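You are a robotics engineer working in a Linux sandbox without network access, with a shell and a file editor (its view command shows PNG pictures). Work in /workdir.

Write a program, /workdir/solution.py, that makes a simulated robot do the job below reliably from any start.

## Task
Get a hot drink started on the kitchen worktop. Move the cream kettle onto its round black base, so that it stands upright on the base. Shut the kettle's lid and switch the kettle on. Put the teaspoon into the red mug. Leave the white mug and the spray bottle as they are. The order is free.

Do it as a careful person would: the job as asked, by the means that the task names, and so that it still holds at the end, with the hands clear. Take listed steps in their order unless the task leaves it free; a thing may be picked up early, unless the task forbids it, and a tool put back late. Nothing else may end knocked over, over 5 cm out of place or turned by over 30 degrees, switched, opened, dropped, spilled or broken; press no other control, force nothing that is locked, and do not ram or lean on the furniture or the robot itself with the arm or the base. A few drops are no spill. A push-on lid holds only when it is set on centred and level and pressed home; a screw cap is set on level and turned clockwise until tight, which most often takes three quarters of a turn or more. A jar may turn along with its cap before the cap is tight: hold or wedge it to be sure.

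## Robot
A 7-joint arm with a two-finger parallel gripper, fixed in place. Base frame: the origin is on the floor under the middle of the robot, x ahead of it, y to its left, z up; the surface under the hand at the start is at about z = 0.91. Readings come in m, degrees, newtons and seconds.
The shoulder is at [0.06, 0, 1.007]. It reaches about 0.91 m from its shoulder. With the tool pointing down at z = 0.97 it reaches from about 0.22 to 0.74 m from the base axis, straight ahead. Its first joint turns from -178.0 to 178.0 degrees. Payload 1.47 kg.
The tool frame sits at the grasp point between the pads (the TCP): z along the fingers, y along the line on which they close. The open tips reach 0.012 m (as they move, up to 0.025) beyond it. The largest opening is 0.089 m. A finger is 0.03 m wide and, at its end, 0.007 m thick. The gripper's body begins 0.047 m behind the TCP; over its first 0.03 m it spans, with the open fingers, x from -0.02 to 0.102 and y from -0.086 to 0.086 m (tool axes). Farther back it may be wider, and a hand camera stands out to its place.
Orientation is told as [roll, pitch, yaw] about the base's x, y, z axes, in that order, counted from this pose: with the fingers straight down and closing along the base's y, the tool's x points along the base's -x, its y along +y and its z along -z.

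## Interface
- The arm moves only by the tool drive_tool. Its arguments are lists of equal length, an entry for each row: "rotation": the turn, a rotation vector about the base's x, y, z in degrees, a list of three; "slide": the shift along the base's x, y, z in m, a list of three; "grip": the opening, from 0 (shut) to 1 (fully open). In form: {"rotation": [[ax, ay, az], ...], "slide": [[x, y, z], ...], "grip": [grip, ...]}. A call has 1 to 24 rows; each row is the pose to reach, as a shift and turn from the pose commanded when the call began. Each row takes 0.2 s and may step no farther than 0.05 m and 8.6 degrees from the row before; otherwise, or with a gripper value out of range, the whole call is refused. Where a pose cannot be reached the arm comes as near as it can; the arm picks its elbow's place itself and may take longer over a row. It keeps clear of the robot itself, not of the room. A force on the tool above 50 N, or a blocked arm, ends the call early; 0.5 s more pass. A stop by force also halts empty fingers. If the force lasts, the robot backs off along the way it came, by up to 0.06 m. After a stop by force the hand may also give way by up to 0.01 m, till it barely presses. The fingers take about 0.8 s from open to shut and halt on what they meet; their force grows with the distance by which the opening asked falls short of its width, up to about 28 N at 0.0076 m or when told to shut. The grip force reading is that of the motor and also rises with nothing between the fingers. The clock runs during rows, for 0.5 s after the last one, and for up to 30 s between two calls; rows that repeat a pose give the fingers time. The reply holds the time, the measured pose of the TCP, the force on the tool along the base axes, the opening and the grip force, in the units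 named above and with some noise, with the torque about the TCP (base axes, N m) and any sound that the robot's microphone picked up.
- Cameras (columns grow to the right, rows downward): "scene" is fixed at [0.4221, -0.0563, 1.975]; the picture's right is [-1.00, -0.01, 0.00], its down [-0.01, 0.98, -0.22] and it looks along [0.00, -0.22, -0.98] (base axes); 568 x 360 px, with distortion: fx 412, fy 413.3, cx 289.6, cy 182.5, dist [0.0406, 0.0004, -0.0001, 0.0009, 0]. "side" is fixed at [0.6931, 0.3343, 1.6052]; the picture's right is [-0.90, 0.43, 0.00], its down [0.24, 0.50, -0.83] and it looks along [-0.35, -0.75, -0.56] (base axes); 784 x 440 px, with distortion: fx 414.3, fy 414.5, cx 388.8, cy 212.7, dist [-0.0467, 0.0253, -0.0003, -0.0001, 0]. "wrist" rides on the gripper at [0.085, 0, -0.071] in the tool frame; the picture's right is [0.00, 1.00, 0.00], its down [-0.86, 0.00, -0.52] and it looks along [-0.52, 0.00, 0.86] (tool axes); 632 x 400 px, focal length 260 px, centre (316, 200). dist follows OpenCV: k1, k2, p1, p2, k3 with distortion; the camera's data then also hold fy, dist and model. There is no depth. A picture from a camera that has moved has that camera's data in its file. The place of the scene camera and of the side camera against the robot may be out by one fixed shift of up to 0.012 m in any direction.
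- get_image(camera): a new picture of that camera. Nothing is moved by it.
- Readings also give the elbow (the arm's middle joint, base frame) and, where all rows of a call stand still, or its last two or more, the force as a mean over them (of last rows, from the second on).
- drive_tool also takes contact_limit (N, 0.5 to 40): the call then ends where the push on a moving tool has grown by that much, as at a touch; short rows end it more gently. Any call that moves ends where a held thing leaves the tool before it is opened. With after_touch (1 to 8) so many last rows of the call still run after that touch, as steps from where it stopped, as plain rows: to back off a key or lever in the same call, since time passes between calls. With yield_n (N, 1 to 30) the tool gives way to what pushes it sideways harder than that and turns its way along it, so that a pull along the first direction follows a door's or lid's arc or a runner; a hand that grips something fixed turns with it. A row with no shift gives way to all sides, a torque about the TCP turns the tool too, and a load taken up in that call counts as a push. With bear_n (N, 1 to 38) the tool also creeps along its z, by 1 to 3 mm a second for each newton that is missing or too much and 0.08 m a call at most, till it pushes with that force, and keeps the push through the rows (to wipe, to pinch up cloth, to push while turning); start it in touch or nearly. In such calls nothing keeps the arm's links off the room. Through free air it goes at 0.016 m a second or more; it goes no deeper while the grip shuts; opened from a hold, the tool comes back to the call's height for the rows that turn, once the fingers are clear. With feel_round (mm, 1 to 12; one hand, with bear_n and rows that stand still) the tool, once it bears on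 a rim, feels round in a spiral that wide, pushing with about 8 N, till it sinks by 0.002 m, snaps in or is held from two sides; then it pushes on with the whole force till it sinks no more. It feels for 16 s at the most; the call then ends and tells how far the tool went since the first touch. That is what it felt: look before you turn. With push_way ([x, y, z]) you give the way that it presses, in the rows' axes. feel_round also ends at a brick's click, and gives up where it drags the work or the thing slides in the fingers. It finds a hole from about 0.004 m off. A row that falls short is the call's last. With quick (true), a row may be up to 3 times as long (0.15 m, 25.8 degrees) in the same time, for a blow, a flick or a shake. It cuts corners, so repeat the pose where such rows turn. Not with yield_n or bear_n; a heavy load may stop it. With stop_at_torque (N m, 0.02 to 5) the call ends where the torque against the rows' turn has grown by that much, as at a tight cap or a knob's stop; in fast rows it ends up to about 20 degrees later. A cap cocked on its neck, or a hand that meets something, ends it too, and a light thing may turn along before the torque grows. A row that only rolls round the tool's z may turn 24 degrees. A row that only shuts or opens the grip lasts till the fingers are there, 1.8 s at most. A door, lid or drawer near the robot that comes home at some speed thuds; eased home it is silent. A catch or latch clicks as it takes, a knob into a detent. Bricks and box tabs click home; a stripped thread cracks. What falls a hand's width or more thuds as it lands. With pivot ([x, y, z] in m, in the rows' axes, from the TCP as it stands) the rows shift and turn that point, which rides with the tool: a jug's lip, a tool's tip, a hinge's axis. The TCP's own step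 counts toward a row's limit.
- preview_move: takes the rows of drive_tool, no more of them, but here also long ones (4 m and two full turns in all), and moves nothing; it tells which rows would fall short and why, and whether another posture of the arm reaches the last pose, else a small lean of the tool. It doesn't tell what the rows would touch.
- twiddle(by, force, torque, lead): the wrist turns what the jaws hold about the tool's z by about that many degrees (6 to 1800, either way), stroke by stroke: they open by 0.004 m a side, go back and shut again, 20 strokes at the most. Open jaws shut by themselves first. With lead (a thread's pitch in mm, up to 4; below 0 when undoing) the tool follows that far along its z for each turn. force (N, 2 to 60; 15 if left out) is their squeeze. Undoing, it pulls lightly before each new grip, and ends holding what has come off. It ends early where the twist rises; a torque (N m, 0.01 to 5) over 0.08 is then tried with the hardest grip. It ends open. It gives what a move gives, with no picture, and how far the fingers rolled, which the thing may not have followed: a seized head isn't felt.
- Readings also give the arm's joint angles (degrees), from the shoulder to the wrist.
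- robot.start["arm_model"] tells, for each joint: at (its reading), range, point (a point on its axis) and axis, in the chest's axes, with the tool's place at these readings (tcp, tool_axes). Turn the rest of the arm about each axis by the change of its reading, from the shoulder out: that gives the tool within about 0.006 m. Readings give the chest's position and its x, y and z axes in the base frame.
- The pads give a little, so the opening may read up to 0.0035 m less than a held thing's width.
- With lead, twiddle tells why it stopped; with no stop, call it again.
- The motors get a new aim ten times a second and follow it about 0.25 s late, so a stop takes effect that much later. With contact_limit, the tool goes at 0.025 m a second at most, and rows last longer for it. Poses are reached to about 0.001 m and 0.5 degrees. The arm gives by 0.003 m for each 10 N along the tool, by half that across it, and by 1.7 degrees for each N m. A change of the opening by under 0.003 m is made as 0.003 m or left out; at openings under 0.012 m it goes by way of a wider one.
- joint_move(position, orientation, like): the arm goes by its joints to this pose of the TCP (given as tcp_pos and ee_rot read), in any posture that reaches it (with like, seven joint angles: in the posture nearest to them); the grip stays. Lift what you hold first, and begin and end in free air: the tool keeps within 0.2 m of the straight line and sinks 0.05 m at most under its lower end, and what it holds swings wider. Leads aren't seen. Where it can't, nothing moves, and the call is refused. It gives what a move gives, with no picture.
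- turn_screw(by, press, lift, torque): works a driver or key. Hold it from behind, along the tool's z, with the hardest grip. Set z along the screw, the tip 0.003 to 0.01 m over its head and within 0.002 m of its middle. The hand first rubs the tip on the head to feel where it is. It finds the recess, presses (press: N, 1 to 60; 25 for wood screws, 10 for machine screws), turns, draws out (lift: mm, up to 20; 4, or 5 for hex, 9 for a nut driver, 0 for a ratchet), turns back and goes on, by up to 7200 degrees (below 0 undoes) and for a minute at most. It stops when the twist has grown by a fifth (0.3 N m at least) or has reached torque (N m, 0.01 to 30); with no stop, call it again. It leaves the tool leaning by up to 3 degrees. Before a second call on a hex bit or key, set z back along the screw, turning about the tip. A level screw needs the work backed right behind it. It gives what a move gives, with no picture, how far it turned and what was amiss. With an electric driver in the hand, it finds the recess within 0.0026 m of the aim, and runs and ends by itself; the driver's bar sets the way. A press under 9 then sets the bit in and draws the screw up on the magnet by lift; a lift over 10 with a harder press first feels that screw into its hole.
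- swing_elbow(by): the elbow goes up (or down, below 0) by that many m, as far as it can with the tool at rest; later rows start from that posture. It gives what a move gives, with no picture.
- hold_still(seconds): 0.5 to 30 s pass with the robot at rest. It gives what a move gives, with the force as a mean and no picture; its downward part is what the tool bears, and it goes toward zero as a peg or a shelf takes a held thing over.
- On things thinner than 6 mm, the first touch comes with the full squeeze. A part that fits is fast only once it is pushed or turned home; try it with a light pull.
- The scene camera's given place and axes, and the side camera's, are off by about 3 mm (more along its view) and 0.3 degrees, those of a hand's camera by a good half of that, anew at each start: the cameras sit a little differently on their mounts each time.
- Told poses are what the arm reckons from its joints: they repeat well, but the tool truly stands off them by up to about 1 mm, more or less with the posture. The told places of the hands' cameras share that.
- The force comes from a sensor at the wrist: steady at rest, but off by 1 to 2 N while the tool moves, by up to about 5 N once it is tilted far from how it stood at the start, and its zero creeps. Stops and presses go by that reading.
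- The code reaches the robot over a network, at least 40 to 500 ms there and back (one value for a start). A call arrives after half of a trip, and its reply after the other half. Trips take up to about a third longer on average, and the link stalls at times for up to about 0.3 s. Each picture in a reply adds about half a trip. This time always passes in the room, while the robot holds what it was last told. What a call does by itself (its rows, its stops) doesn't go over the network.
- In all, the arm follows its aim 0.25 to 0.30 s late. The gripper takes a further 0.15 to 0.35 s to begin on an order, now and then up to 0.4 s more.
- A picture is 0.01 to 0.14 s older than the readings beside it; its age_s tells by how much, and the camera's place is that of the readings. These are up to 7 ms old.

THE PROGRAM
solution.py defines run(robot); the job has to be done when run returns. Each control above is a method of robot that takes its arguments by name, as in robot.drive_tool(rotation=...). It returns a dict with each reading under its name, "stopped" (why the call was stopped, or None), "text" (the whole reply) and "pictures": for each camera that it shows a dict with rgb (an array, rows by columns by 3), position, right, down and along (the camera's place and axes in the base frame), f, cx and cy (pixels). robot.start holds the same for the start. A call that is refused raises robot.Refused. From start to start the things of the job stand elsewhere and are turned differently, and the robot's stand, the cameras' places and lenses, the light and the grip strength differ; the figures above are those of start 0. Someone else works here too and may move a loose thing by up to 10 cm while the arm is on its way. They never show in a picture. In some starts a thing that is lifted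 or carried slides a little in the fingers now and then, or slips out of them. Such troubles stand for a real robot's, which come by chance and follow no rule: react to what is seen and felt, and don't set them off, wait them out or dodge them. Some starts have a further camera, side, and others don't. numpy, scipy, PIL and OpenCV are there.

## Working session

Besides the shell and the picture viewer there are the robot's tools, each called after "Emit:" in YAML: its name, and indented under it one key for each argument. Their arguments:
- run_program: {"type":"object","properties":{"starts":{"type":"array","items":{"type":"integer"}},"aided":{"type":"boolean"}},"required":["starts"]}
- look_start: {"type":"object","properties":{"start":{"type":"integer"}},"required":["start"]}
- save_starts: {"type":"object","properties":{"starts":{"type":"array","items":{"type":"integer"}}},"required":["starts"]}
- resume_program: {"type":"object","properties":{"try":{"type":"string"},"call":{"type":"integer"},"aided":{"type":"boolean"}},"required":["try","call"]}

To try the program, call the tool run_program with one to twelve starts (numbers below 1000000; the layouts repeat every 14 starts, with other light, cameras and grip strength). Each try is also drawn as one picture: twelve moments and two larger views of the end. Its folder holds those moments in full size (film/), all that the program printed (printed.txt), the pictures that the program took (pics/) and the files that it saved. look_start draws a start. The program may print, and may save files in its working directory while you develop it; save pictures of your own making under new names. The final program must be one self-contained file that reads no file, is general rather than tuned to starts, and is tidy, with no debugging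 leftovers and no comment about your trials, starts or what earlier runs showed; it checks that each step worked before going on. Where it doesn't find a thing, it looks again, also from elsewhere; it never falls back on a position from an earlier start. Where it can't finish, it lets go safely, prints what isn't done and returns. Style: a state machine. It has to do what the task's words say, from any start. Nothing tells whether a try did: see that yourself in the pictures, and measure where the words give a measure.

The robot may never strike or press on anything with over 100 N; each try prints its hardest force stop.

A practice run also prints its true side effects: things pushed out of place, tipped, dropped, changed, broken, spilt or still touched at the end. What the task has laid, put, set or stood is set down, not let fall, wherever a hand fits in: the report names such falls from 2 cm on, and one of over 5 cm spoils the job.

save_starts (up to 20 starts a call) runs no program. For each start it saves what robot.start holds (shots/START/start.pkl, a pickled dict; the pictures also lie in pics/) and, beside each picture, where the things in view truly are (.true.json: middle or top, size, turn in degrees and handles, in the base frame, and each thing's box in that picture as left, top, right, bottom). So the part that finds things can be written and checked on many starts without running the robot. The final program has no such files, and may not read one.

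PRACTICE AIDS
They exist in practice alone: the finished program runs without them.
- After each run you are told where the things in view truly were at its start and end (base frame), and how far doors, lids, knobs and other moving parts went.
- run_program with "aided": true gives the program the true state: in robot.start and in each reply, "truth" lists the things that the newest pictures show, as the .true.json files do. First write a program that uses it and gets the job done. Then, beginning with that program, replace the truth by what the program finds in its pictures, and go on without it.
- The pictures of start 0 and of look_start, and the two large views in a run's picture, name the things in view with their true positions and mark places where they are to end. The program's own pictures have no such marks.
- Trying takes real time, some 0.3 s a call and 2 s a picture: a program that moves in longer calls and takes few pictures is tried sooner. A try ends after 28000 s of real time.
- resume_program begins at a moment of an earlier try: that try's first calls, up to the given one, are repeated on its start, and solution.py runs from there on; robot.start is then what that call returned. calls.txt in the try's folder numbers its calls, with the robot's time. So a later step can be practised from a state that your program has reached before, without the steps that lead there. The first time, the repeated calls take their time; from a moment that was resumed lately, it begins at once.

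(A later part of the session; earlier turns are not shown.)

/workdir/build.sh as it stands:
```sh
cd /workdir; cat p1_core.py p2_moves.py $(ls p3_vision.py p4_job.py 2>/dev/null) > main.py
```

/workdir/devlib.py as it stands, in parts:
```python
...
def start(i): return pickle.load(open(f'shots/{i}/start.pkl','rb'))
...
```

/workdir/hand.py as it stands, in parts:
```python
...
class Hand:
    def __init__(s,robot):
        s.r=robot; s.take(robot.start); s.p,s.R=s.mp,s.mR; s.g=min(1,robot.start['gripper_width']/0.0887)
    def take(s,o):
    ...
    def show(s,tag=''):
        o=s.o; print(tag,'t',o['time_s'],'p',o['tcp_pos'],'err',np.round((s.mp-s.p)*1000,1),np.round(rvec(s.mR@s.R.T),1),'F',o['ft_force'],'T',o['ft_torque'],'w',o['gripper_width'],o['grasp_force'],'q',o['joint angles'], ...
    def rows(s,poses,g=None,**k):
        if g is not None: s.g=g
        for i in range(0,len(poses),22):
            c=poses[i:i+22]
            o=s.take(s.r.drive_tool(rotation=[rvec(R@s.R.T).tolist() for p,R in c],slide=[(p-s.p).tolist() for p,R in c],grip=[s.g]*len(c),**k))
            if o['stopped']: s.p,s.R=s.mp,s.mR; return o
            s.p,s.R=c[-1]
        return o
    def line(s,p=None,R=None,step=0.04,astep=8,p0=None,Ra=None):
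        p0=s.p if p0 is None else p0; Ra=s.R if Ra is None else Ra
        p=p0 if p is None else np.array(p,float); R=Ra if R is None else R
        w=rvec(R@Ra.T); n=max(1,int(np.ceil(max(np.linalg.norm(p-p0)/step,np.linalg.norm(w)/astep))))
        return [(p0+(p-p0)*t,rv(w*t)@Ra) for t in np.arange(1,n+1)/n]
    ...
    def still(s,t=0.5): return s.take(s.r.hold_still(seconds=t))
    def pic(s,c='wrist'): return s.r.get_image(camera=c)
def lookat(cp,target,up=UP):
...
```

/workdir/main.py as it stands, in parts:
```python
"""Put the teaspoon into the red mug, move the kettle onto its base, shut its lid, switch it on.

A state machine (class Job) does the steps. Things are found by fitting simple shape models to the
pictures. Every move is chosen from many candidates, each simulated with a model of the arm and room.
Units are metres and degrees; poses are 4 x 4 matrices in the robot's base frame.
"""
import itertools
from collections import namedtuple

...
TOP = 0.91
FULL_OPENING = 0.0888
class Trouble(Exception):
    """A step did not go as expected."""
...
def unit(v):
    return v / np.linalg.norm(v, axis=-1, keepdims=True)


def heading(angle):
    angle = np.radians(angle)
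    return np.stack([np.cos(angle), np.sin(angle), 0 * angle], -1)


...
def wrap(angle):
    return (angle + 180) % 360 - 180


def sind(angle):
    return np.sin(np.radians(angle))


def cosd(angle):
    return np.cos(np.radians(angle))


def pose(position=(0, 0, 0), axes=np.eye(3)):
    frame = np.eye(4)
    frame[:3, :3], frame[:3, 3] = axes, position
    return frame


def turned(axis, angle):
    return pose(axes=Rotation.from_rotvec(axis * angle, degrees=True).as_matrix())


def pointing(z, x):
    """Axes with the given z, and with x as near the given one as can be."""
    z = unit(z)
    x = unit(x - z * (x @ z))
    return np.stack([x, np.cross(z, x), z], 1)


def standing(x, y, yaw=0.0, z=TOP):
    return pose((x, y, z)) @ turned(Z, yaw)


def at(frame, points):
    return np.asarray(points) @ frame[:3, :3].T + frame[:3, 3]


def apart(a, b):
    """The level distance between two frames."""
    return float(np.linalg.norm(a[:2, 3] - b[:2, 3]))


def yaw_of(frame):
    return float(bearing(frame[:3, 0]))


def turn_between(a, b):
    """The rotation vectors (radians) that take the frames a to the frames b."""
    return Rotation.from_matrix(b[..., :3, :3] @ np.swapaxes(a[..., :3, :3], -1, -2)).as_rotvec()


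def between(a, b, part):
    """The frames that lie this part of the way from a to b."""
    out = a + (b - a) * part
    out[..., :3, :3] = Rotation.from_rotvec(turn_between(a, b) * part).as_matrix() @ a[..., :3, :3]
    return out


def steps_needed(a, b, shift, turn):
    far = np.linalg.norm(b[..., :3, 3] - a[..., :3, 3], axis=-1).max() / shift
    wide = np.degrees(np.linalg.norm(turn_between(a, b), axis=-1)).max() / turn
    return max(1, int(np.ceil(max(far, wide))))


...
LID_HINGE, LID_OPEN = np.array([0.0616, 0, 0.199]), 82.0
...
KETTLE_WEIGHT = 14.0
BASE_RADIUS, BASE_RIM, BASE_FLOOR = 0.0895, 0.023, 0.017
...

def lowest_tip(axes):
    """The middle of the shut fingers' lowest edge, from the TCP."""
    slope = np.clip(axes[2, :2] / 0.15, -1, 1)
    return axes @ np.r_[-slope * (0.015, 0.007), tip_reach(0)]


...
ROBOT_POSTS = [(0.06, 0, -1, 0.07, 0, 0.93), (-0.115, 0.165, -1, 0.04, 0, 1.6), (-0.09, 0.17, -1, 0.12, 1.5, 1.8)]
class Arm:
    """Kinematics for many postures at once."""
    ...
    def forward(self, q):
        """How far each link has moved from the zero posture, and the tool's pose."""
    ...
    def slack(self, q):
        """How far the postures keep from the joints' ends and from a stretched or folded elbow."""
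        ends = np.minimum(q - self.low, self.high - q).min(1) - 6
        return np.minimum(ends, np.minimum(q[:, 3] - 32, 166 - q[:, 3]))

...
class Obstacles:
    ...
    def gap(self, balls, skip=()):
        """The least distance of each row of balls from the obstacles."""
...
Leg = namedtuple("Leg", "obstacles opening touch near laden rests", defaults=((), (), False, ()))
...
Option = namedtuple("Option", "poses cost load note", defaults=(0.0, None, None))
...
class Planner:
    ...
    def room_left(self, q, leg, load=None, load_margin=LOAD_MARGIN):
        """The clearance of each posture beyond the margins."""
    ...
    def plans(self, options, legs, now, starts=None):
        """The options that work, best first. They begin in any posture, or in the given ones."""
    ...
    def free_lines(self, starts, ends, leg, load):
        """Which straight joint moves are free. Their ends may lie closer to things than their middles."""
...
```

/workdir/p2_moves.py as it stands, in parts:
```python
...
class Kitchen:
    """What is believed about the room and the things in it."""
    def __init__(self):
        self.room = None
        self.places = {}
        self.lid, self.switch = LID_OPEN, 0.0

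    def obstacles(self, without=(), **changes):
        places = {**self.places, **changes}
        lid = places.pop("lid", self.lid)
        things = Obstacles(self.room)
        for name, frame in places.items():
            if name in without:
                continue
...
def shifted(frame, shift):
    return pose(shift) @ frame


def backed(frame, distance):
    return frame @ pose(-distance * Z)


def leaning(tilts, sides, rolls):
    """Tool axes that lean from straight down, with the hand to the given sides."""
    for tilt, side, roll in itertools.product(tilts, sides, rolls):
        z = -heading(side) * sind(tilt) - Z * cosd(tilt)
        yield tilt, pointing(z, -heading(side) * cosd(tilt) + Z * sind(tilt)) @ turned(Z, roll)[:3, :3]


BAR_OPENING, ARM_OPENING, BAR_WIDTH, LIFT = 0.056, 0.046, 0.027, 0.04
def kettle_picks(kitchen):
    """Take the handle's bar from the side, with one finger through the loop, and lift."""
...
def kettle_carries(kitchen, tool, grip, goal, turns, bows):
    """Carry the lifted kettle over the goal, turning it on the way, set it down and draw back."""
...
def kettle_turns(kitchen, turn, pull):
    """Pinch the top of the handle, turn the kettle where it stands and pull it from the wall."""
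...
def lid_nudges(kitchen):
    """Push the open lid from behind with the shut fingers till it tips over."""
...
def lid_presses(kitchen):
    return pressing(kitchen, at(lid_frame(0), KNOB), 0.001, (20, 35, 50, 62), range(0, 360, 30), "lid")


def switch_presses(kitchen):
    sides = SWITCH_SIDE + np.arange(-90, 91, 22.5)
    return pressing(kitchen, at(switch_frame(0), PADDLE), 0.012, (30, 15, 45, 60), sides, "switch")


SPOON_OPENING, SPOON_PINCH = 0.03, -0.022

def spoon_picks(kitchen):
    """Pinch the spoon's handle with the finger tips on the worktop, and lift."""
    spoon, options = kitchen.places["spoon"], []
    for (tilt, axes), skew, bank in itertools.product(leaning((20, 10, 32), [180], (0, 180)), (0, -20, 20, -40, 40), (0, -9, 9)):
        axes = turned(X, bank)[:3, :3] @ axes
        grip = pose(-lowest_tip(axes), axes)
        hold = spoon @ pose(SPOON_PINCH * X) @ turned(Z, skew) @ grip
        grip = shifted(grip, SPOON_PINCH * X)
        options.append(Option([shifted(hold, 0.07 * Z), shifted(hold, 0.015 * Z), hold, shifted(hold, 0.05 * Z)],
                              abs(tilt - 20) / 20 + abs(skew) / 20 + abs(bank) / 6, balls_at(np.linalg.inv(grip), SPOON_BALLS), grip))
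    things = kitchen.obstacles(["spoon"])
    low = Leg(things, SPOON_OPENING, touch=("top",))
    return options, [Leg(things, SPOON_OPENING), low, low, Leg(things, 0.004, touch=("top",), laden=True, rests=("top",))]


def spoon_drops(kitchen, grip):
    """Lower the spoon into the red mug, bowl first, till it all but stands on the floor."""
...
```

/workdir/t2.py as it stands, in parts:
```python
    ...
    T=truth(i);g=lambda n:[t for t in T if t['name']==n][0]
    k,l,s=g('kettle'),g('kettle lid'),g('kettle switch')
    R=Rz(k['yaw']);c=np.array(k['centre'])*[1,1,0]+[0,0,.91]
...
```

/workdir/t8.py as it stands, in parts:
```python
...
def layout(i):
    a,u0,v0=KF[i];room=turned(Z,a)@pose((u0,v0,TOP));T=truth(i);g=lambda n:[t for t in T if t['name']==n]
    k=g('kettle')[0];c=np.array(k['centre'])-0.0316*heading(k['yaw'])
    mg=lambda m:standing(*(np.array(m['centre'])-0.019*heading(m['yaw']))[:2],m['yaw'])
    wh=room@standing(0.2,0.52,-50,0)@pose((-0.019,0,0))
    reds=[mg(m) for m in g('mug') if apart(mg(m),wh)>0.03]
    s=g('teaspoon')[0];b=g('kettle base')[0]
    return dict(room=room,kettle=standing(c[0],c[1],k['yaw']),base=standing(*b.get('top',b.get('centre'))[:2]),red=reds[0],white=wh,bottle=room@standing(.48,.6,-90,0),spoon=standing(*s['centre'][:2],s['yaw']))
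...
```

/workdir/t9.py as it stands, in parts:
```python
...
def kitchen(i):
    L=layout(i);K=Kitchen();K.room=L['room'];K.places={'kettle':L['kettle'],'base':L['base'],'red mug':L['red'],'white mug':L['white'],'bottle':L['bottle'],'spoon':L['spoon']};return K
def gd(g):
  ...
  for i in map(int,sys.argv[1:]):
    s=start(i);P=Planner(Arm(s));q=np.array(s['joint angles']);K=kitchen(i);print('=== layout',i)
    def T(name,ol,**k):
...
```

```bash
cd /workdir && cat >> p2_moves.py <<'E'


WRIST_CAMERA = pose((0.085, 0, -0.071), pointing(np.array([-0.517, 0, 0.856]), Y))


def in_sight(cameras, points, things, skip):
    """Which points the wrist camera sees from each of these poses, past the open fingers."""
    rays = points - cameras[:, None, :3, 3]
    local = rays @ cameras[:, :3, :3]
    x, y = np.moveaxis(local[..., :2] / np.maximum(local[..., 2:], 1e-3), -1, 0)
    framed = (np.abs(x) < 1.1) & (y > -0.7) & (y < np.where(np.abs(x) < 0.3, 0.55, 0.12))
    along = points[:, None] - unit(rays)[:, :, None] * np.array([0.04, 0.08, 0.12, 0.17, 0.23])[:, None]
    along = np.concatenate([along, 0 * along[..., :1]], -1)
    return framed & (things.gap(along.reshape(-1, 5, 4), skip + FLAT).reshape(framed.shape) > 0)


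def viewpoints(kitchen, random, points, distances, elevations, skip=(), unlike=()):
    """Poses from which the wrist camera sees many of the points, from a side not used yet."""
    count, middle, things = 500, points.mean(0), kitchen.obstacles()
    up, sides = random.uniform(*elevations, (count, 1)), heading(random.uniform(0, 360, count))
    away = sides * cosd(up) + Z * sind(up)
    cameras = np.array([pose(middle + back * distance, pointing(-back, X)) @ turned(Z, roll) @ turned(X, -13)
                        for back, distance, roll in zip(away, random.uniform(*distances, count), random.uniform(0, 360, count))])
    seen = in_sight(cameras, points, things, skip)
    costs = 8 * (1 - seen.mean(1))
    for place in unlike:
        costs += 4 * np.maximum(0, 1 - np.linalg.norm(cameras[:, :3, 3] - place, axis=1) / 0.25)
    tools = cameras @ np.linalg.inv(WRIST_CAMERA)
    options = [Option([tools[k]], costs[k], note=seen[k]) for k in np.argsort(costs)[:250] if seen[k].any()]
    return options, [Leg(things, FULL_OPENING)]
E
sed -i 's/^# The kettle.s frame is in the middle/FLAT = ("top", "wall", "base", "spoon", "switch")\n\n&/' p1_core.py
cat > p4_job.py <<'E'


# ---------------------------------------------------------------- driving the robot

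class Body:
    """The robot with its latest readings."""

    def __init__(self, robot):
        self.robot = robot
        self.arm = Arm(robot.start)
        self.planner = Planner(self.arm)
        self.opening = FULL_OPENING
        self.clicks = 0
        self.read(robot.start)

    def read(self, reply):
        axes = Rotation.from_euler("xyz", reply["ee_rot"], degrees=True).as_matrix() * (-1, 1, -1)
        self.tool, self.joints = pose(reply["tcp_pos"], axes), np.array(reply["joint angles"])
        self.width, self.force = reply["gripper_width"], np.array(reply["ft_force"])
        self.clicks += "click" in reply["text"]
        return reply["stopped"]

    def rows(self, poses, **settings):
        """Rows count from the measured pose, which makes up for the arm's give. Tells why they stopped."""
        poses = np.array(poses)
        return self.read(self.robot.drive_tool(
            rotation=np.degrees(turn_between(self.tool, poses)).tolist(), slide=(poses[:, :3, 3] - self.tool[:3, 3]).tolist(),
            grip=[self.opening / FULL_OPENING] * len(poses), **settings))

    def grip(self, opening):
        if opening != self.opening:
            self.opening = opening
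            self.rows([self.tool] * 3)

    def weigh(self):
        self.read(self.robot.hold_still(seconds=0.5))
        return -self.force[2]

    def glide(self, poses, step=0.03, **settings):
        """Go through the poses on straight lines, starting and ending gently."""
        path = [self.tool]
        for goal in poses:
            count = steps_needed(path[-1], goal, step / 20, min(8, 300 * step) / 20)
            path += [between(path[-1], goal, k / count) for k in range(1, count + 1)]
        for stretch in np.array_split(np.arange(1, len(path)), int(np.ceil(len(path) / 300))):
            part = np.linspace(0, 1, int(np.ceil(len(stretch) / 13)) + 1)[1:]
            eased = np.round((len(stretch) - 1) * part ** 2 * (3 - 2 * part)).astype(int)
            stopped = self.rows([path[k] for k in stretch[eased]], **settings)
            if stopped:
                raise Trouble(f"a move was stopped: {stopped}")

    def touch(self, depth, force, step=0.001):
        """Go down slowly till the push reaches the force. Tells whether it did."""
        count = min(24, int(np.ceil(depth / step)))
        stopped = self.rows([shifted(self.tool, -depth * k / count * Z) for k in range(1, count + 1)], contact_limit=force)
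        return bool(stopped)

    def follow(self, route):
        """Go through the postures by the joints, in stretches short enough to keep to the line."""
        for goal in route:
            begin = self.joints
            count = int(np.ceil(np.abs(goal - begin).max() / 45))
            for posture in np.linspace(begin, goal, count + 1)[1:]:
                tool = self.arm.forward(posture[None])[1][0]
                angles = Rotation.from_matrix(tool[:3, :3] * (-1, 1, -1)).as_euler("xyz", degrees=True)
                stopped = self.read(self.robot.joint_move(position=tool[:3, 3].tolist(), orientation=angles.tolist(),
                                                          like=posture.tolist()))
                if stopped or np.abs(self.joints - posture).max() > 12:
                    raise Trouble(f"the arm did not reach its posture: {stopped}")


# ---------------------------------------------------------------- the job

class Job:
    """The state machine. Each state is a method that returns the next state, or None at the end."""

    TRIES = 4

    def __init__(self, robot):
        self.body, self.kitchen = Body(robot), Kitchen()
        self.planner = self.body.planner
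        self.eyes = Eyes(self.body, self.kitchen)
        self.lid_latched = self.switched_on = False
        self.tries = dict.fromkeys(self.goals(), 0)
        self.held = self.way_back = None
        self.troubles = 0

    def run(self):
        state = self.find_room
        while state:
            print(state.__name__.replace("_", " "))
            try:
                state = state()
            except (Trouble, self.body.robot.Refused) as trouble:
                print(f"  trouble: {trouble}")
                self.troubles += 1
                state = self.recover if self.troubles < 14 else self.give_up

    # ------------------------------------------------------------ what is to be done

    def goals(self):
        places = self.kitchen.places
        kettle, base = places.get("kettle"), places.get("base")
        seated = kettle is not None and base is not None and apart(kettle, base) < 0.007
        return {"shut the lid": self.lid_latched and self.kitchen.lid < 10,
                "stand the kettle on its base": seated,
                "put the teaspoon into the red mug": self.kitchen.spoon_in_mug,
                "switch the kettle on": self.switched_on and seated}

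    def decide(self):
        steps = (self.tip_lid if self.kitchen.lid > 20 else self.press_lid, self.lift_kettle, self.take_spoon, self.press_switch)
        done = self.goals()
        waiting = [(self.tries[goal], k, goal) for k, goal in enumerate(done) if not done[goal] and self.tries[goal] < self.TRIES]
        ready = [entry for entry in waiting if entry[1] < 3]
        if not ready and all(list(done.values())[:2]):
            ready = waiting
        if not ready:
            return self.finish
        _, k, goal = min(ready)
        self.tries[goal] += 1
        return steps[k]

    # ------------------------------------------------------------ shared parts of the states

    def travel(self, plans, leg, load=None, accept=None):
        """Go to the beginning of the best plan to which there is a free way."""
        verdicts, searches = {}, 0
        for plan in plans:
            key = plan.poses.tobytes()
            if accept and not verdicts.get(key, True):
                continue
            verdicts[key] = verdicts.get(key) or not accept or accept(plan)
            if verdicts[key]:
                route = self.planner.route(self.body.joints, plan.first, leg, load)
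                if route:
                    self.body.follow(route)
                    return plan
                searches += 1
            if searches > 10 or len(verdicts) > 40:
                break
        raise Trouble("no free way for the arm")

    def reach(self, moves, focus, accept=None):
        """Go to where a move begins, look again, and plan the move anew from there."""
        body = self.body
        for _ in range(4):
            options, legs = moves()
            if not self.held:
                body.grip(legs[0].opening)
            load = options[0].load if legs[0].laden else None
            self.travel(self.planner.plans(options, legs, body.joints), legs[0], load, accept)
            self.eyes.look(focus)
            options, legs = moves()
            near = [option._replace(poses=[body.tool] + option.poses) for option in options
                    if steps_needed(body.tool, option.poses[0], 0.04, 14) == 1]
            for plan in self.planner.plans(near, legs[:1] + legs, body.joints, body.joints)[:4]:
                if not accept or accept(plan):
                    self.way_back = [body.tool]
                    return plan
        raise Trouble(f"the {focus} keeps being elsewhere")

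    def view(self, points, distances, elevations, skip=(), unlike=()):
        """Bring the wrist camera to where it sees the points. Tells which it sees."""
        self.body.grip(FULL_OPENING)
        options, legs = viewpoints(self.kitchen, self.planner.random, points, distances, elevations, skip, unlike)
        return self.travel(self.planner.plans(options, legs, self.body.joints), legs[0]).note

    def draw_back(self, poses):
        self.body.glide(poses, 0.02)
        self.way_back = None

    def press(self, plan, travel, forces):
        """Press ever harder, from just above, till it clicks."""
        body, clicks = self.body, self.body.clicks
        near = shifted(plan.poses[2], -0.007 * Z)
        body.glide(plan.poses[1:3], 0.02, contact_limit=10)
        for force in forces:
            body.glide([near], 0.005, contact_limit=10)
            body.touch(0.008 + travel + force / 2500, force)
            body.glide([plan.poses[2]], 0.005)
            if body.clicks > clicks:
                break
        self.draw_back([plan.poses[1]])
        return body.clicks > clicks

    # ------------------------------------------------------------ the states

    def find_room(self):
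        self.eyes.find_room()
        return self.survey

    def survey(self):
        kitchen, places = self.kitchen, []
        for middle in (0.22, 0.58):
            spots = [(x, middle + y, z) for x in (0.03, 0.2, 0.37, 0.54) for y in (-0.2, 0, 0.2) for z in (0.01, 0.03 + 0.3 * x)]
            self.view(at(kitchen.room, spots), (0.46, 0.6), (50, 85), tuple(kitchen.places) + ("handle", "lid"), places)
            places.append((self.body.tool @ WRIST_CAMERA)[:3, 3])
            self.eyes.look(None)
        return self.decide

    def tip_lid(self):
        plan = self.reach(lambda: lid_nudges(self.kitchen), "kettle")
        self.body.glide(plan.poses[1:3], 0.02, contact_limit=6)
        self.body.glide(plan.poses[3:4], 0.006, contact_limit=6)
        self.draw_back(plan.poses[4:])
        self.eyes.look("kettle")
        if self.kitchen.lid > 20:
            raise Trouble("the lid stayed open")
        return self.press_lid

    def press_lid(self):
        plan = self.reach(lambda: lid_presses(self.kitchen), "kettle")
        self.lid_latched = self.press(plan, 0.004, (12, 24, 36))
        if not self.lid_latched:
            raise Trouble("the lid did not click")
        return self.decide

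    def carries(self, kitchen, tool, joints, grip):
        """The best way to carry the kettle onto its base after which its switch can be reached."""
        seat = shifted(kitchen.places["base"], BASE_FLOOR * Z)
        options, legs = kettle_carries(kitchen, tool, grip, seat, range(-165, 166, 15), ((0, 1 / 3), (0.07, 1 / 3), (0.07, 0.05)))
        for plan in self.planner.plans(options, legs, joints, joints)[:25]:
            presses = self.planner.plans(*switch_presses(kitchen.with_kettle(plan.note)), plan.last)
            if len(presses) > 25:
                return plan
        return None

    def best_picks(self, kitchen):
        """The picks of the kettle that lead on to its base."""
        picks, found = self.planner.plans(*kettle_picks(kitchen), self.body.joints), []
        for pick in picks[:60:2]:
            carry = self.carries(kitchen, pick.poses[-1], pick.last, pick.note)
            if carry:
                return True
        return False

    def lift_kettle(self):
        body, kitchen = self.body, self.kitchen
        if not self.best_picks(kitchen):
            return self.turn_kettle
        plan = self.reach(lambda: kettle_picks(kitchen), "kettle", lambda p: self.carries(kitchen, p.poses[-1], p.last, p.note))
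        body.glide(plan.poses[1:4], 0.02, contact_limit=6)
        empty = body.weigh()
        body.grip(0)
        if not 0.018 < body.width < 0.036:
            raise Trouble("the fingers missed the handle")
        self.held, self.grip, self.taken = "kettle", plan.note, plan
        body.glide([plan.poses[4]], 0.008)
        if body.weigh() - empty < 0.4 * KETTLE_WEIGHT:
            raise Trouble("the kettle did not come up")
        body.glide([plan.poses[4]], 0.008)
        return self.carry_kettle

    def carry_kettle(self):
        body, kitchen = self.body, self.kitchen
        for _ in range(4):
            self.eyes.look("base", ("kettle", body.tool @ np.linalg.inv(self.grip)))
            plan = self.carries(kitchen, body.tool, body.joints, self.grip)
            if not plan:
                break
            if apart(body.tool @ np.linalg.inv(self.grip), kitchen.places["base"]) < 0.01:
                return self.set_kettle_down
            body.glide(plan.poses[1:4], 0.02)
        raise Trouble("no way to carry the kettle to its base")

    def set_kettle_down(self):
        body, kitchen = self.body, self.kitchen
        seat = standing(*kitchen.places["base"][:2, 3], yaw_of(body.tool @ np.linalg.inv(self.grip)), TOP + BASE_FLOOR)
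        body.glide([shifted(seat @ self.grip, 0.012 * Z)], 0.008)
        if not body.touch(0.024, 7):
            raise Trouble("the kettle met no base")
        body.grip(BAR_OPENING)
        self.held, kitchen.places["kettle"] = None, seat
        self.draw_back([backed(body.tool, 0.07)])
        return self.inspect_kettle

    def inspect_kettle(self):
        kettle = self.kitchen.places["kettle"]
        self.view(at(kettle, [(0, 0, 0.2), (0.125, 0, 0.1)] + list(0.09 * heading(np.arange(0, 360, 60)))), (0.32, 0.42), (30, 55),
                  ("kettle", "handle", "lid"))
        self.eyes.look("kettle")
        return self.decide

    def turn_kettle(self):
        body, kitchen = self.body, self.kitchen
        for turn, pull in itertools.product((45, -45, 70, -70, 100, -100), (0,)):
            after = kitchen.with_kettle(shifted(kitchen.places["kettle"] @ turned(Z, turn), -pull * kitchen.room[:3, 0]))
            if self.planner.plans(*kettle_turns(kitchen, turn, pull), body.joints) and self.best_picks(after):
                break
        else:
            raise Trouble("the kettle's handle is out of reach")
        plan = self.reach(lambda: kettle_turns(kitchen, turn, pull), "kettle")
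        body.glide(plan.poses[1:3], 0.02, contact_limit=6)
        body.grip(0)
        if not 0.016 < body.width < 0.036:
            raise Trouble("the fingers missed the handle")
        body.glide(plan.poses[3:9], 0.01)
        body.grip(ARM_OPENING)
        kitchen.places["kettle"] = after.places["kettle"]
        self.draw_back(plan.poses[9:])
        return self.inspect_kettle

    def take_spoon(self):
        body, kitchen, verdicts = self.body, self.kitchen, {}

        def leads_on(plan):
            key = plan.note.tobytes()
            if key not in verdicts:
                verdicts[key] = len(self.planner.plans(*spoon_drops(kitchen, plan.note), plan.last)) > 5
            return verdicts[key]
        plan = self.reach(lambda: spoon_picks(kitchen), "spoon", leads_on)
        body.glide(plan.poses[1:3], 0.02, contact_limit=6)
        body.glide([shifted(plan.poses[3], 0.005 * Z)], 0.005, contact_limit=6)
        body.touch(0.01, 3, 0.0007)
        body.grip(0)
        if body.width < 0.001:
            raise Trouble("the fingers missed the spoon")
        self.held, self.grip, self.taken = "spoon", plan.note, plan
        body.glide([plan.poses[4]], 0.01)
        return self.put_spoon

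    def put_spoon(self):
        body, kitchen = self.body, self.kitchen
        plan = self.reach(lambda: spoon_drops(kitchen, self.grip), "red mug")
        body.glide(plan.poses[1:3], 0.01, contact_limit=5)
        body.grip(0.016)
        self.held, kitchen.spoon_in_mug = None, True
        del kitchen.places["spoon"]
        self.draw_back(plan.poses[3:])
        return self.decide

    def press_switch(self):
        plan = self.reach(lambda: switch_presses(self.kitchen), "kettle")
        self.switched_on = self.press(plan, 0.011, (10, 18, 28))
        if not self.switched_on:
            raise Trouble("the switch did not click")
        return self.inspect_kettle

    def recover(self):
        return None

    def give_up(self):
        return None

    def finish(self):
        for goal, done in self.goals().items():
            if not done:
                print(f"not done: {goal}")


def run(robot):
    Job(robot).run()
E
python3 - <<'E'
s=open('/workdir/p2_moves.py').read()
s=s.replace('''        self.lid, self.switch = LID_OPEN, 0.0
''','''        self.lid, self.switch = LID_OPEN, 0.0
        self.spoon_in_mug = False

    def with_kettle(self, frame):
        other = copy.copy(self)
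        other.places = {**self.places, "kettle": frame}
        return other
''')
s=s.replace("leaning((20, 10, 32), [180]","leaning((15, 5, 27), [180]").replace("abs(tilt - 20) / 20 + abs(skew)","abs(tilt - 15) / 20 + abs(skew)").replace("SPOON_PINCH = 0.03, -0.022","SPOON_PINCH = 0.03, -0.036")
open('/workdir/p2_moves.py','w').write(s)
s=open('/workdir/p1_core.py').read()
s=s.replace("import itertools\n","import copy\nimport itertools\n")
s=s.replace('''def lowest_tip(axes):
    """The middle of the shut fingers' lowest edge, from the TCP."""
    slope = np.clip(axes[2, :2] / 0.15, -1, 1)''','''def lowest_tip(axes):
    """The middle of the shut fingers' lowest edge, from the TCP."""
    slope = np.clip(axes[2, :2] / 0.08, -1, 1)''')
open('/workdir/p1_core.py','w').write(s)
E
cat > devtruth.py <<'E'
# dev only: truth handling, logging
import pickle, numpy as np, cv2, time
import main as M
from main import *
KF={i:(-45,0.28,-0.35) for i in range(14)}
KF.update({0:(-45,.28,-.40),1:(-45,.28,-.30),2:(0,.28,-.35),4:(0,.28,-.35),6:(0,.28,-.40),5:(-45,.33,-.40),9:(-45,.28,-.30),10:(-45,.28,-.40),11:(-90,.28,-.05),12:(-45,.28,-.25),13:(-45,.28,-.30)})
def true_room(start):
    best=None
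    for i in range(14):
        s=pickle.load(open(f'/workdir/shots/{i}/start.pkl','rb'));d=np.linalg.norm(np.subtract(s['tcp_pos'],start['tcp_pos']))+np.linalg.norm(s['pictures']['scene']['position']-start['pictures']['scene']['position'])
        if best is None or d<best[0]: best=(d,i)
    a,u0,v0=KF[best[1]];return turned(Z,a)@pose((u0,v0,TOP)),best
def decode(T,room,old=None):
    """truth list -> dict of frames"""
    out={};white=(old or {}).get('white mug',room@standing(0.2,0.52,-50,0)@pose((-0.019,0,0)))
    for t in T:
        n=t['name']
        if n=='kettle':
            c=np.array(t['centre'])-0.0316*heading(t['yaw']);out['kettle']=standing(c[0],c[1],t['yaw'],t['foot_top_z'][0]);out['ktilt']=t['tilt']
        elif n=='kettle base' and 'centre' in t: out['base']=standing(*t['centre'][:2])
        elif n=='kettle lid': out['lid']=t['now']
        elif n=='kettle switch': out['switch']=t['now']
        elif n=='teaspoon': out['spoon']=standing(*t['centre'][:2],t['yaw']);out['spoonz']=(t['foot_top_z'],t['tilt'])
        elif n=='mug':
            f=standing(*(np.array(t['centre'])-0.019*heading(t['yaw']))[:2],t['yaw'])
            out['white mug' if abs(wrap(t['yaw']-yaw_of(white)))<3 and apart(f,white)<0.12 else 'red mug']=f
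        elif 'bottle' in n: out['bottle']=standing(*t['centre'][:2],t['yaw'])
    return out
class Tap:
    """wraps the robot: logs calls"""
    def __init__(s,r,verbose=True): s.r=r;s.start=r.start;s.Refused=r.Refused;s.n=0;s.last=r.start;s.truth=r.start.get('truth');s.v=verbose
    def __getattr__(s,name):
        f=getattr(s.r,name)
        def call(**k):
            s.n+=1
            try: o=f(**k)
            except s.r.Refused as e: print('   #%d %s REFUSED %s'%(s.n,name,e),k.get('like'),s.last['joint angles']);raise
            if 'truth' in o: s.truth=o['truth']
            if name!='get_image':
                s.last=o
                if s.v:
                    ex=''
                    if s.truth:
                        for t in s.truth:
                            if t['name']=='kettle': ex+=' K%s/%s/%s'%(np.round(np.array(t['centre'])[:2]-0.0316*heading(t['yaw'])[:2],3).tolist(),t['foot_top_z'][0],t['tilt'])
                            if t['name'] in('kettle lid','kettle switch'): ex+=' %s%.0f'%(t['name'][7],t['now'])
                            if t['name']=='teaspoon' and t['tilt']: ex+=' S%s/%s'%(t['foot_top_z'],t['tilt'])
                    print('   #%d %s%s t%.0f p%s F%s w%.4f %s %s%s'%(s.n,name[:5],len(k.get('grip',[])) or '',o['time_s'],np.round(o['tcp_pos'],3).tolist(),np.round(o['ft_force']).astype(int).tolist(),o['gripper_width'],o['stopped'] or '',' '.join(l for l in o['text'].split('\n') if 'heard' in l),ex if name=='drive_tool' else (' dq%.1f'%np.abs(np.subtract(o['joint angles'],k['like'])).max() if 'like' in k else '')))
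            return o
        return call
count=[0]
def dump(label,pics,body,truth,extra=None):
    P={}
    for n,p in pics.items():
        p=dict(p);p['rgb']=cv2.imencode('.png',p['rgb'][...,::-1])[1];P[n]=p
    pickle.dump(dict(label=label,pictures=P,joints=body.joints,width=body.width,tool=body.tool,truth=truth,extra=extra),open('look%02d.pkl'%count[0],'wb'));count[0]+=1
class TruthEyes:
    def __init__(s,body,kitchen): s.body,s.k=body,kitchen;s.r=body.robot
    def take(s,T):
        d=decode(T,s.k.room,s.k.places);s.k.lid=d.pop('lid',s.k.lid);s.k.switch=d.pop('switch',s.k.switch);d.pop('ktilt',0);d.pop('spoonz',0)
        if s.k.spoon_in_mug: d.pop('spoon',0)
        for n,f in d.items():
            if n in s.k.places and apart(f,s.k.places[n])>0.01: print('   MOVED',n,round(apart(f,s.k.places[n]),3))
        s.k.places.update(d)
    def find_room(s):
        s.k.room,b=true_room(s.r.start);print('layout',b)
        s.k.places={'bottle':s.k.room@standing(.48,.6,-90,0),'white mug':s.k.room@standing(0.2,0.52,-50,0)@pose((-0.019,0,0))};s.take(s.r.start['truth'])
        dump('start',s.r.start['pictures'],s.body,s.r.start['truth'],dict(room=s.k.room,start={k:v for k,v in s.r.start.items() if k!='pictures'}))
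    def look(s,focus,held=None):
        pics={};T=[]
        for c in s.r.start['pictures']:
            o=s.r.get_image(camera=c);pics.update(o['pictures']);T+=[t for t in o['truth'] if t not in T]
        s.take(T);dump(focus,pics,s.body,T,dict(held=held))
E
cat > solution.py <<'E'
import sys; sys.path.insert(0,'/workdir')
import main, devtruth
def run(robot):
    main.Eyes=devtruth.TruthEyes
    main.run(devtruth.Tap(robot))
E
sh build.sh; python3 -c "import main"
```

```text
(no output)
```

Emit:
run_program:
  starts: [0]
  aided: true

```text
start 0: the program ran to its end; ended at 2 s after 2 calls; force stops 0; side effects: none; picture: runs/009_start0/film.png
truly, at the start (base frame, m): kettle middle [0.495, -0.493, 1.008], turned 148.0 degrees; kettle base top [0.298, -0.63, 0.927], turned -66.0 degrees; kettle lid middle [0.476, -0.482, 1.166], turned to 81.9 degrees (shut 0.0, open 82.0); kettle switch middle [0.526, -0.398, 0.932], turned to -0.0 degrees (shut 0.0, open 14.0); teaspoon middle [0.376, -0.107, 0.917], turned -165.0 degrees; mug middle [0.596, -0.154, 0.957], turned -46.0 degrees; tea bag middle [0.284, -0.241, 0.915]; mug middle [0.424, -0.254, 0.957], turned -95.0 degrees
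truly, at the end (base frame, m): kettle middle [0.495, -0.493, 1.008], turned 148.0 degrees; kettle base top [0.298, -0.63, 0.927], turned -66.0 degrees; kettle lid middle [0.476, -0.482, 1.166], turned to 81.9 degrees (shut 0.0, open 82.0); kettle switch middle [0.526, -0.398, 0.932], turned to -0.0 degrees (shut 0.0, open 14.0); teaspoon middle [0.376, -0.107, 0.917], turned -165.0 degrees; mug middle [0.596, -0.154, 0.957], turned -46.0 degrees; tea bag middle [0.284, -0.241, 0.915]; mug middle [0.424, -0.254, 0.957], turned -95.0 degrees
truly, parts that move: kettle lid turns from 0 (shut) to 82 (open) degrees: 81.9 at the start, 81.9 to 81.9 on the way, 81.9 at the end; kettle switch turns from 0 (shut) to 14 (open) degrees: -0 at the start, -0 to -0 on the way, -0 at the end
find room
layout (np.float64(0.0), 0)
survey
   #1 joint t2 p[0.2, -0.208, 1.32] F[-1, -1, -1] w0.0887   dq1.0
   #2 joint_move REFUSED it found no way there; nothing moved [21.646745977918016, -49.56795196576451, -9.742967005737711, 109.36705717391851, -64.03218277990204, 113.23708160002042, 81.48502109961333] [-14.9, -32.0, -5.3, 88.5, -32.3, 120.3, 104.3]
  trouble: it found no way there; nothing moved
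recover
```

```bash
cd /workdir && cp solution.py dev_aided.py && cat > solution.py <<'E'
import sys; sys.path.insert(0,'/workdir')
import main, devtruth, pickle
from main import *
def run(robot):
    b=Body(devtruth.Tap(robot,False));K=Kitchen();E=devtruth.TruthEyes(b,K);E.find_room();leg=Leg(K.obstacles(),FULL_OPENING)
    rng=np.random.default_rng(1);log=[];P=b.planner;robot=b.robot.r
    main.ROBOT_POSTS[1]=(-0.115, 0.165, -1, 0.015, 0, 1.6)
    while len(log)<260:
        q=b.joints+rng.uniform(-40,40,7)
        if not(-65<q[1]<25 and abs(q[2])<75 and abs(q[0])<125) or b.arm.slack(q[None])[0]<0 or P.room_left(q[None],leg)[0]<0.02 or not P.free_lines(b.joints,q,leg,None)[0]: continue
        t=b.arm.forward(q[None])[1][0];a=Rotation.from_matrix(t[:3,:3]*(-1,1,-1)).as_euler('xyz',degrees=True);q0=b.joints
        try:
            o=robot.joint_move(position=t[:3,3].tolist(),orientation=a.tolist(),like=q.tolist());b.read(o);log.append((q0,q,b.joints,o['stopped'],o['time_s']))
            if o['stopped']: print(o['stopped']);break
        except robot.Refused as e: log.append((q0,q,None,str(e),None))
    pickle.dump(log,open('log.pkl','wb'));print(sum(l[2] is None for l in log),set(l[3] for l in log))
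E
```

```text
(no output)
```

Emit:
run_program:
  starts: [0]
  aided: true

```text
start 0: the program ran to its end; ended at 478 s after 260 calls; force stops 0; side effects: none; picture: runs/010_start0/film.png
truly, at the start (base frame, m): kettle middle [0.495, -0.493, 1.008], turned 148.0 degrees; kettle base top [0.298, -0.63, 0.927], turned -66.0 degrees; kettle lid middle [0.476, -0.482, 1.166], turned to 81.9 degrees (shut 0.0, open 82.0); kettle switch middle [0.526, -0.398, 0.932], turned to -0.0 degrees (shut 0.0, open 14.0); teaspoon middle [0.376, -0.107, 0.917], turned -165.0 degrees; mug middle [0.596, -0.154, 0.957], turned -46.0 degrees; tea bag middle [0.284, -0.241, 0.915]; mug middle [0.424, -0.254, 0.957], turned -95.0 degrees
truly, at the end (base frame, m): kettle middle [0.495, -0.493, 1.008], turned 148.0 degrees; kettle base top [0.298, -0.63, 0.927], turned -66.0 degrees; kettle lid middle [0.476, -0.482, 1.166], turned to 81.9 degrees (shut 0.0, open 82.0); kettle switch middle [0.526, -0.398, 0.932], turned to -0.0 degrees (shut 0.0, open 14.0); teaspoon middle [0.376, -0.107, 0.917], turned -165.0 degrees; mug middle [0.596, -0.154, 0.957], turned -46.0 degrees
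truly, parts that move: kettle lid turns from 0 (shut) to 82 (open) degrees: 81.9 at the start, 81.9 to 81.9 on the way, 81.9 at the end; kettle switch turns from 0 (shut) to 14 (open) degrees: -0 at the start, -0 to -0 on the way, -0 at the end; top drawer slides from 0 (shut) to 475 (open) mm: 0 at the start, 0 to 0 on the way, 0 at the end; tap spout turns from 0 (shut) to 60 (open) degrees: 0 at the start, 0 to 0 on the way, 0 at the end; spray bottle trigger turns from 0 (shut) to 20 (open) degrees: -0 at the start, -0 to -0 on the way, -0 at the end; socket switch turns from -7 (shut) to 7 (open) degrees: -7 at the start, -7 to -7 on the way, -7 at the end; second socket switch turns from -7 (shut) to 7 (open) degrees: 7 at the start, 7 to 7 on the way, 7 at the end; microwave door turns from 0 (shut) to 100 (open) degrees: 0 at the start, 0 to 0 on the way, 0 at the end
layout (np.float64(0.0), 0)
5 {None, 'it found no way there; nothing moved'}
```

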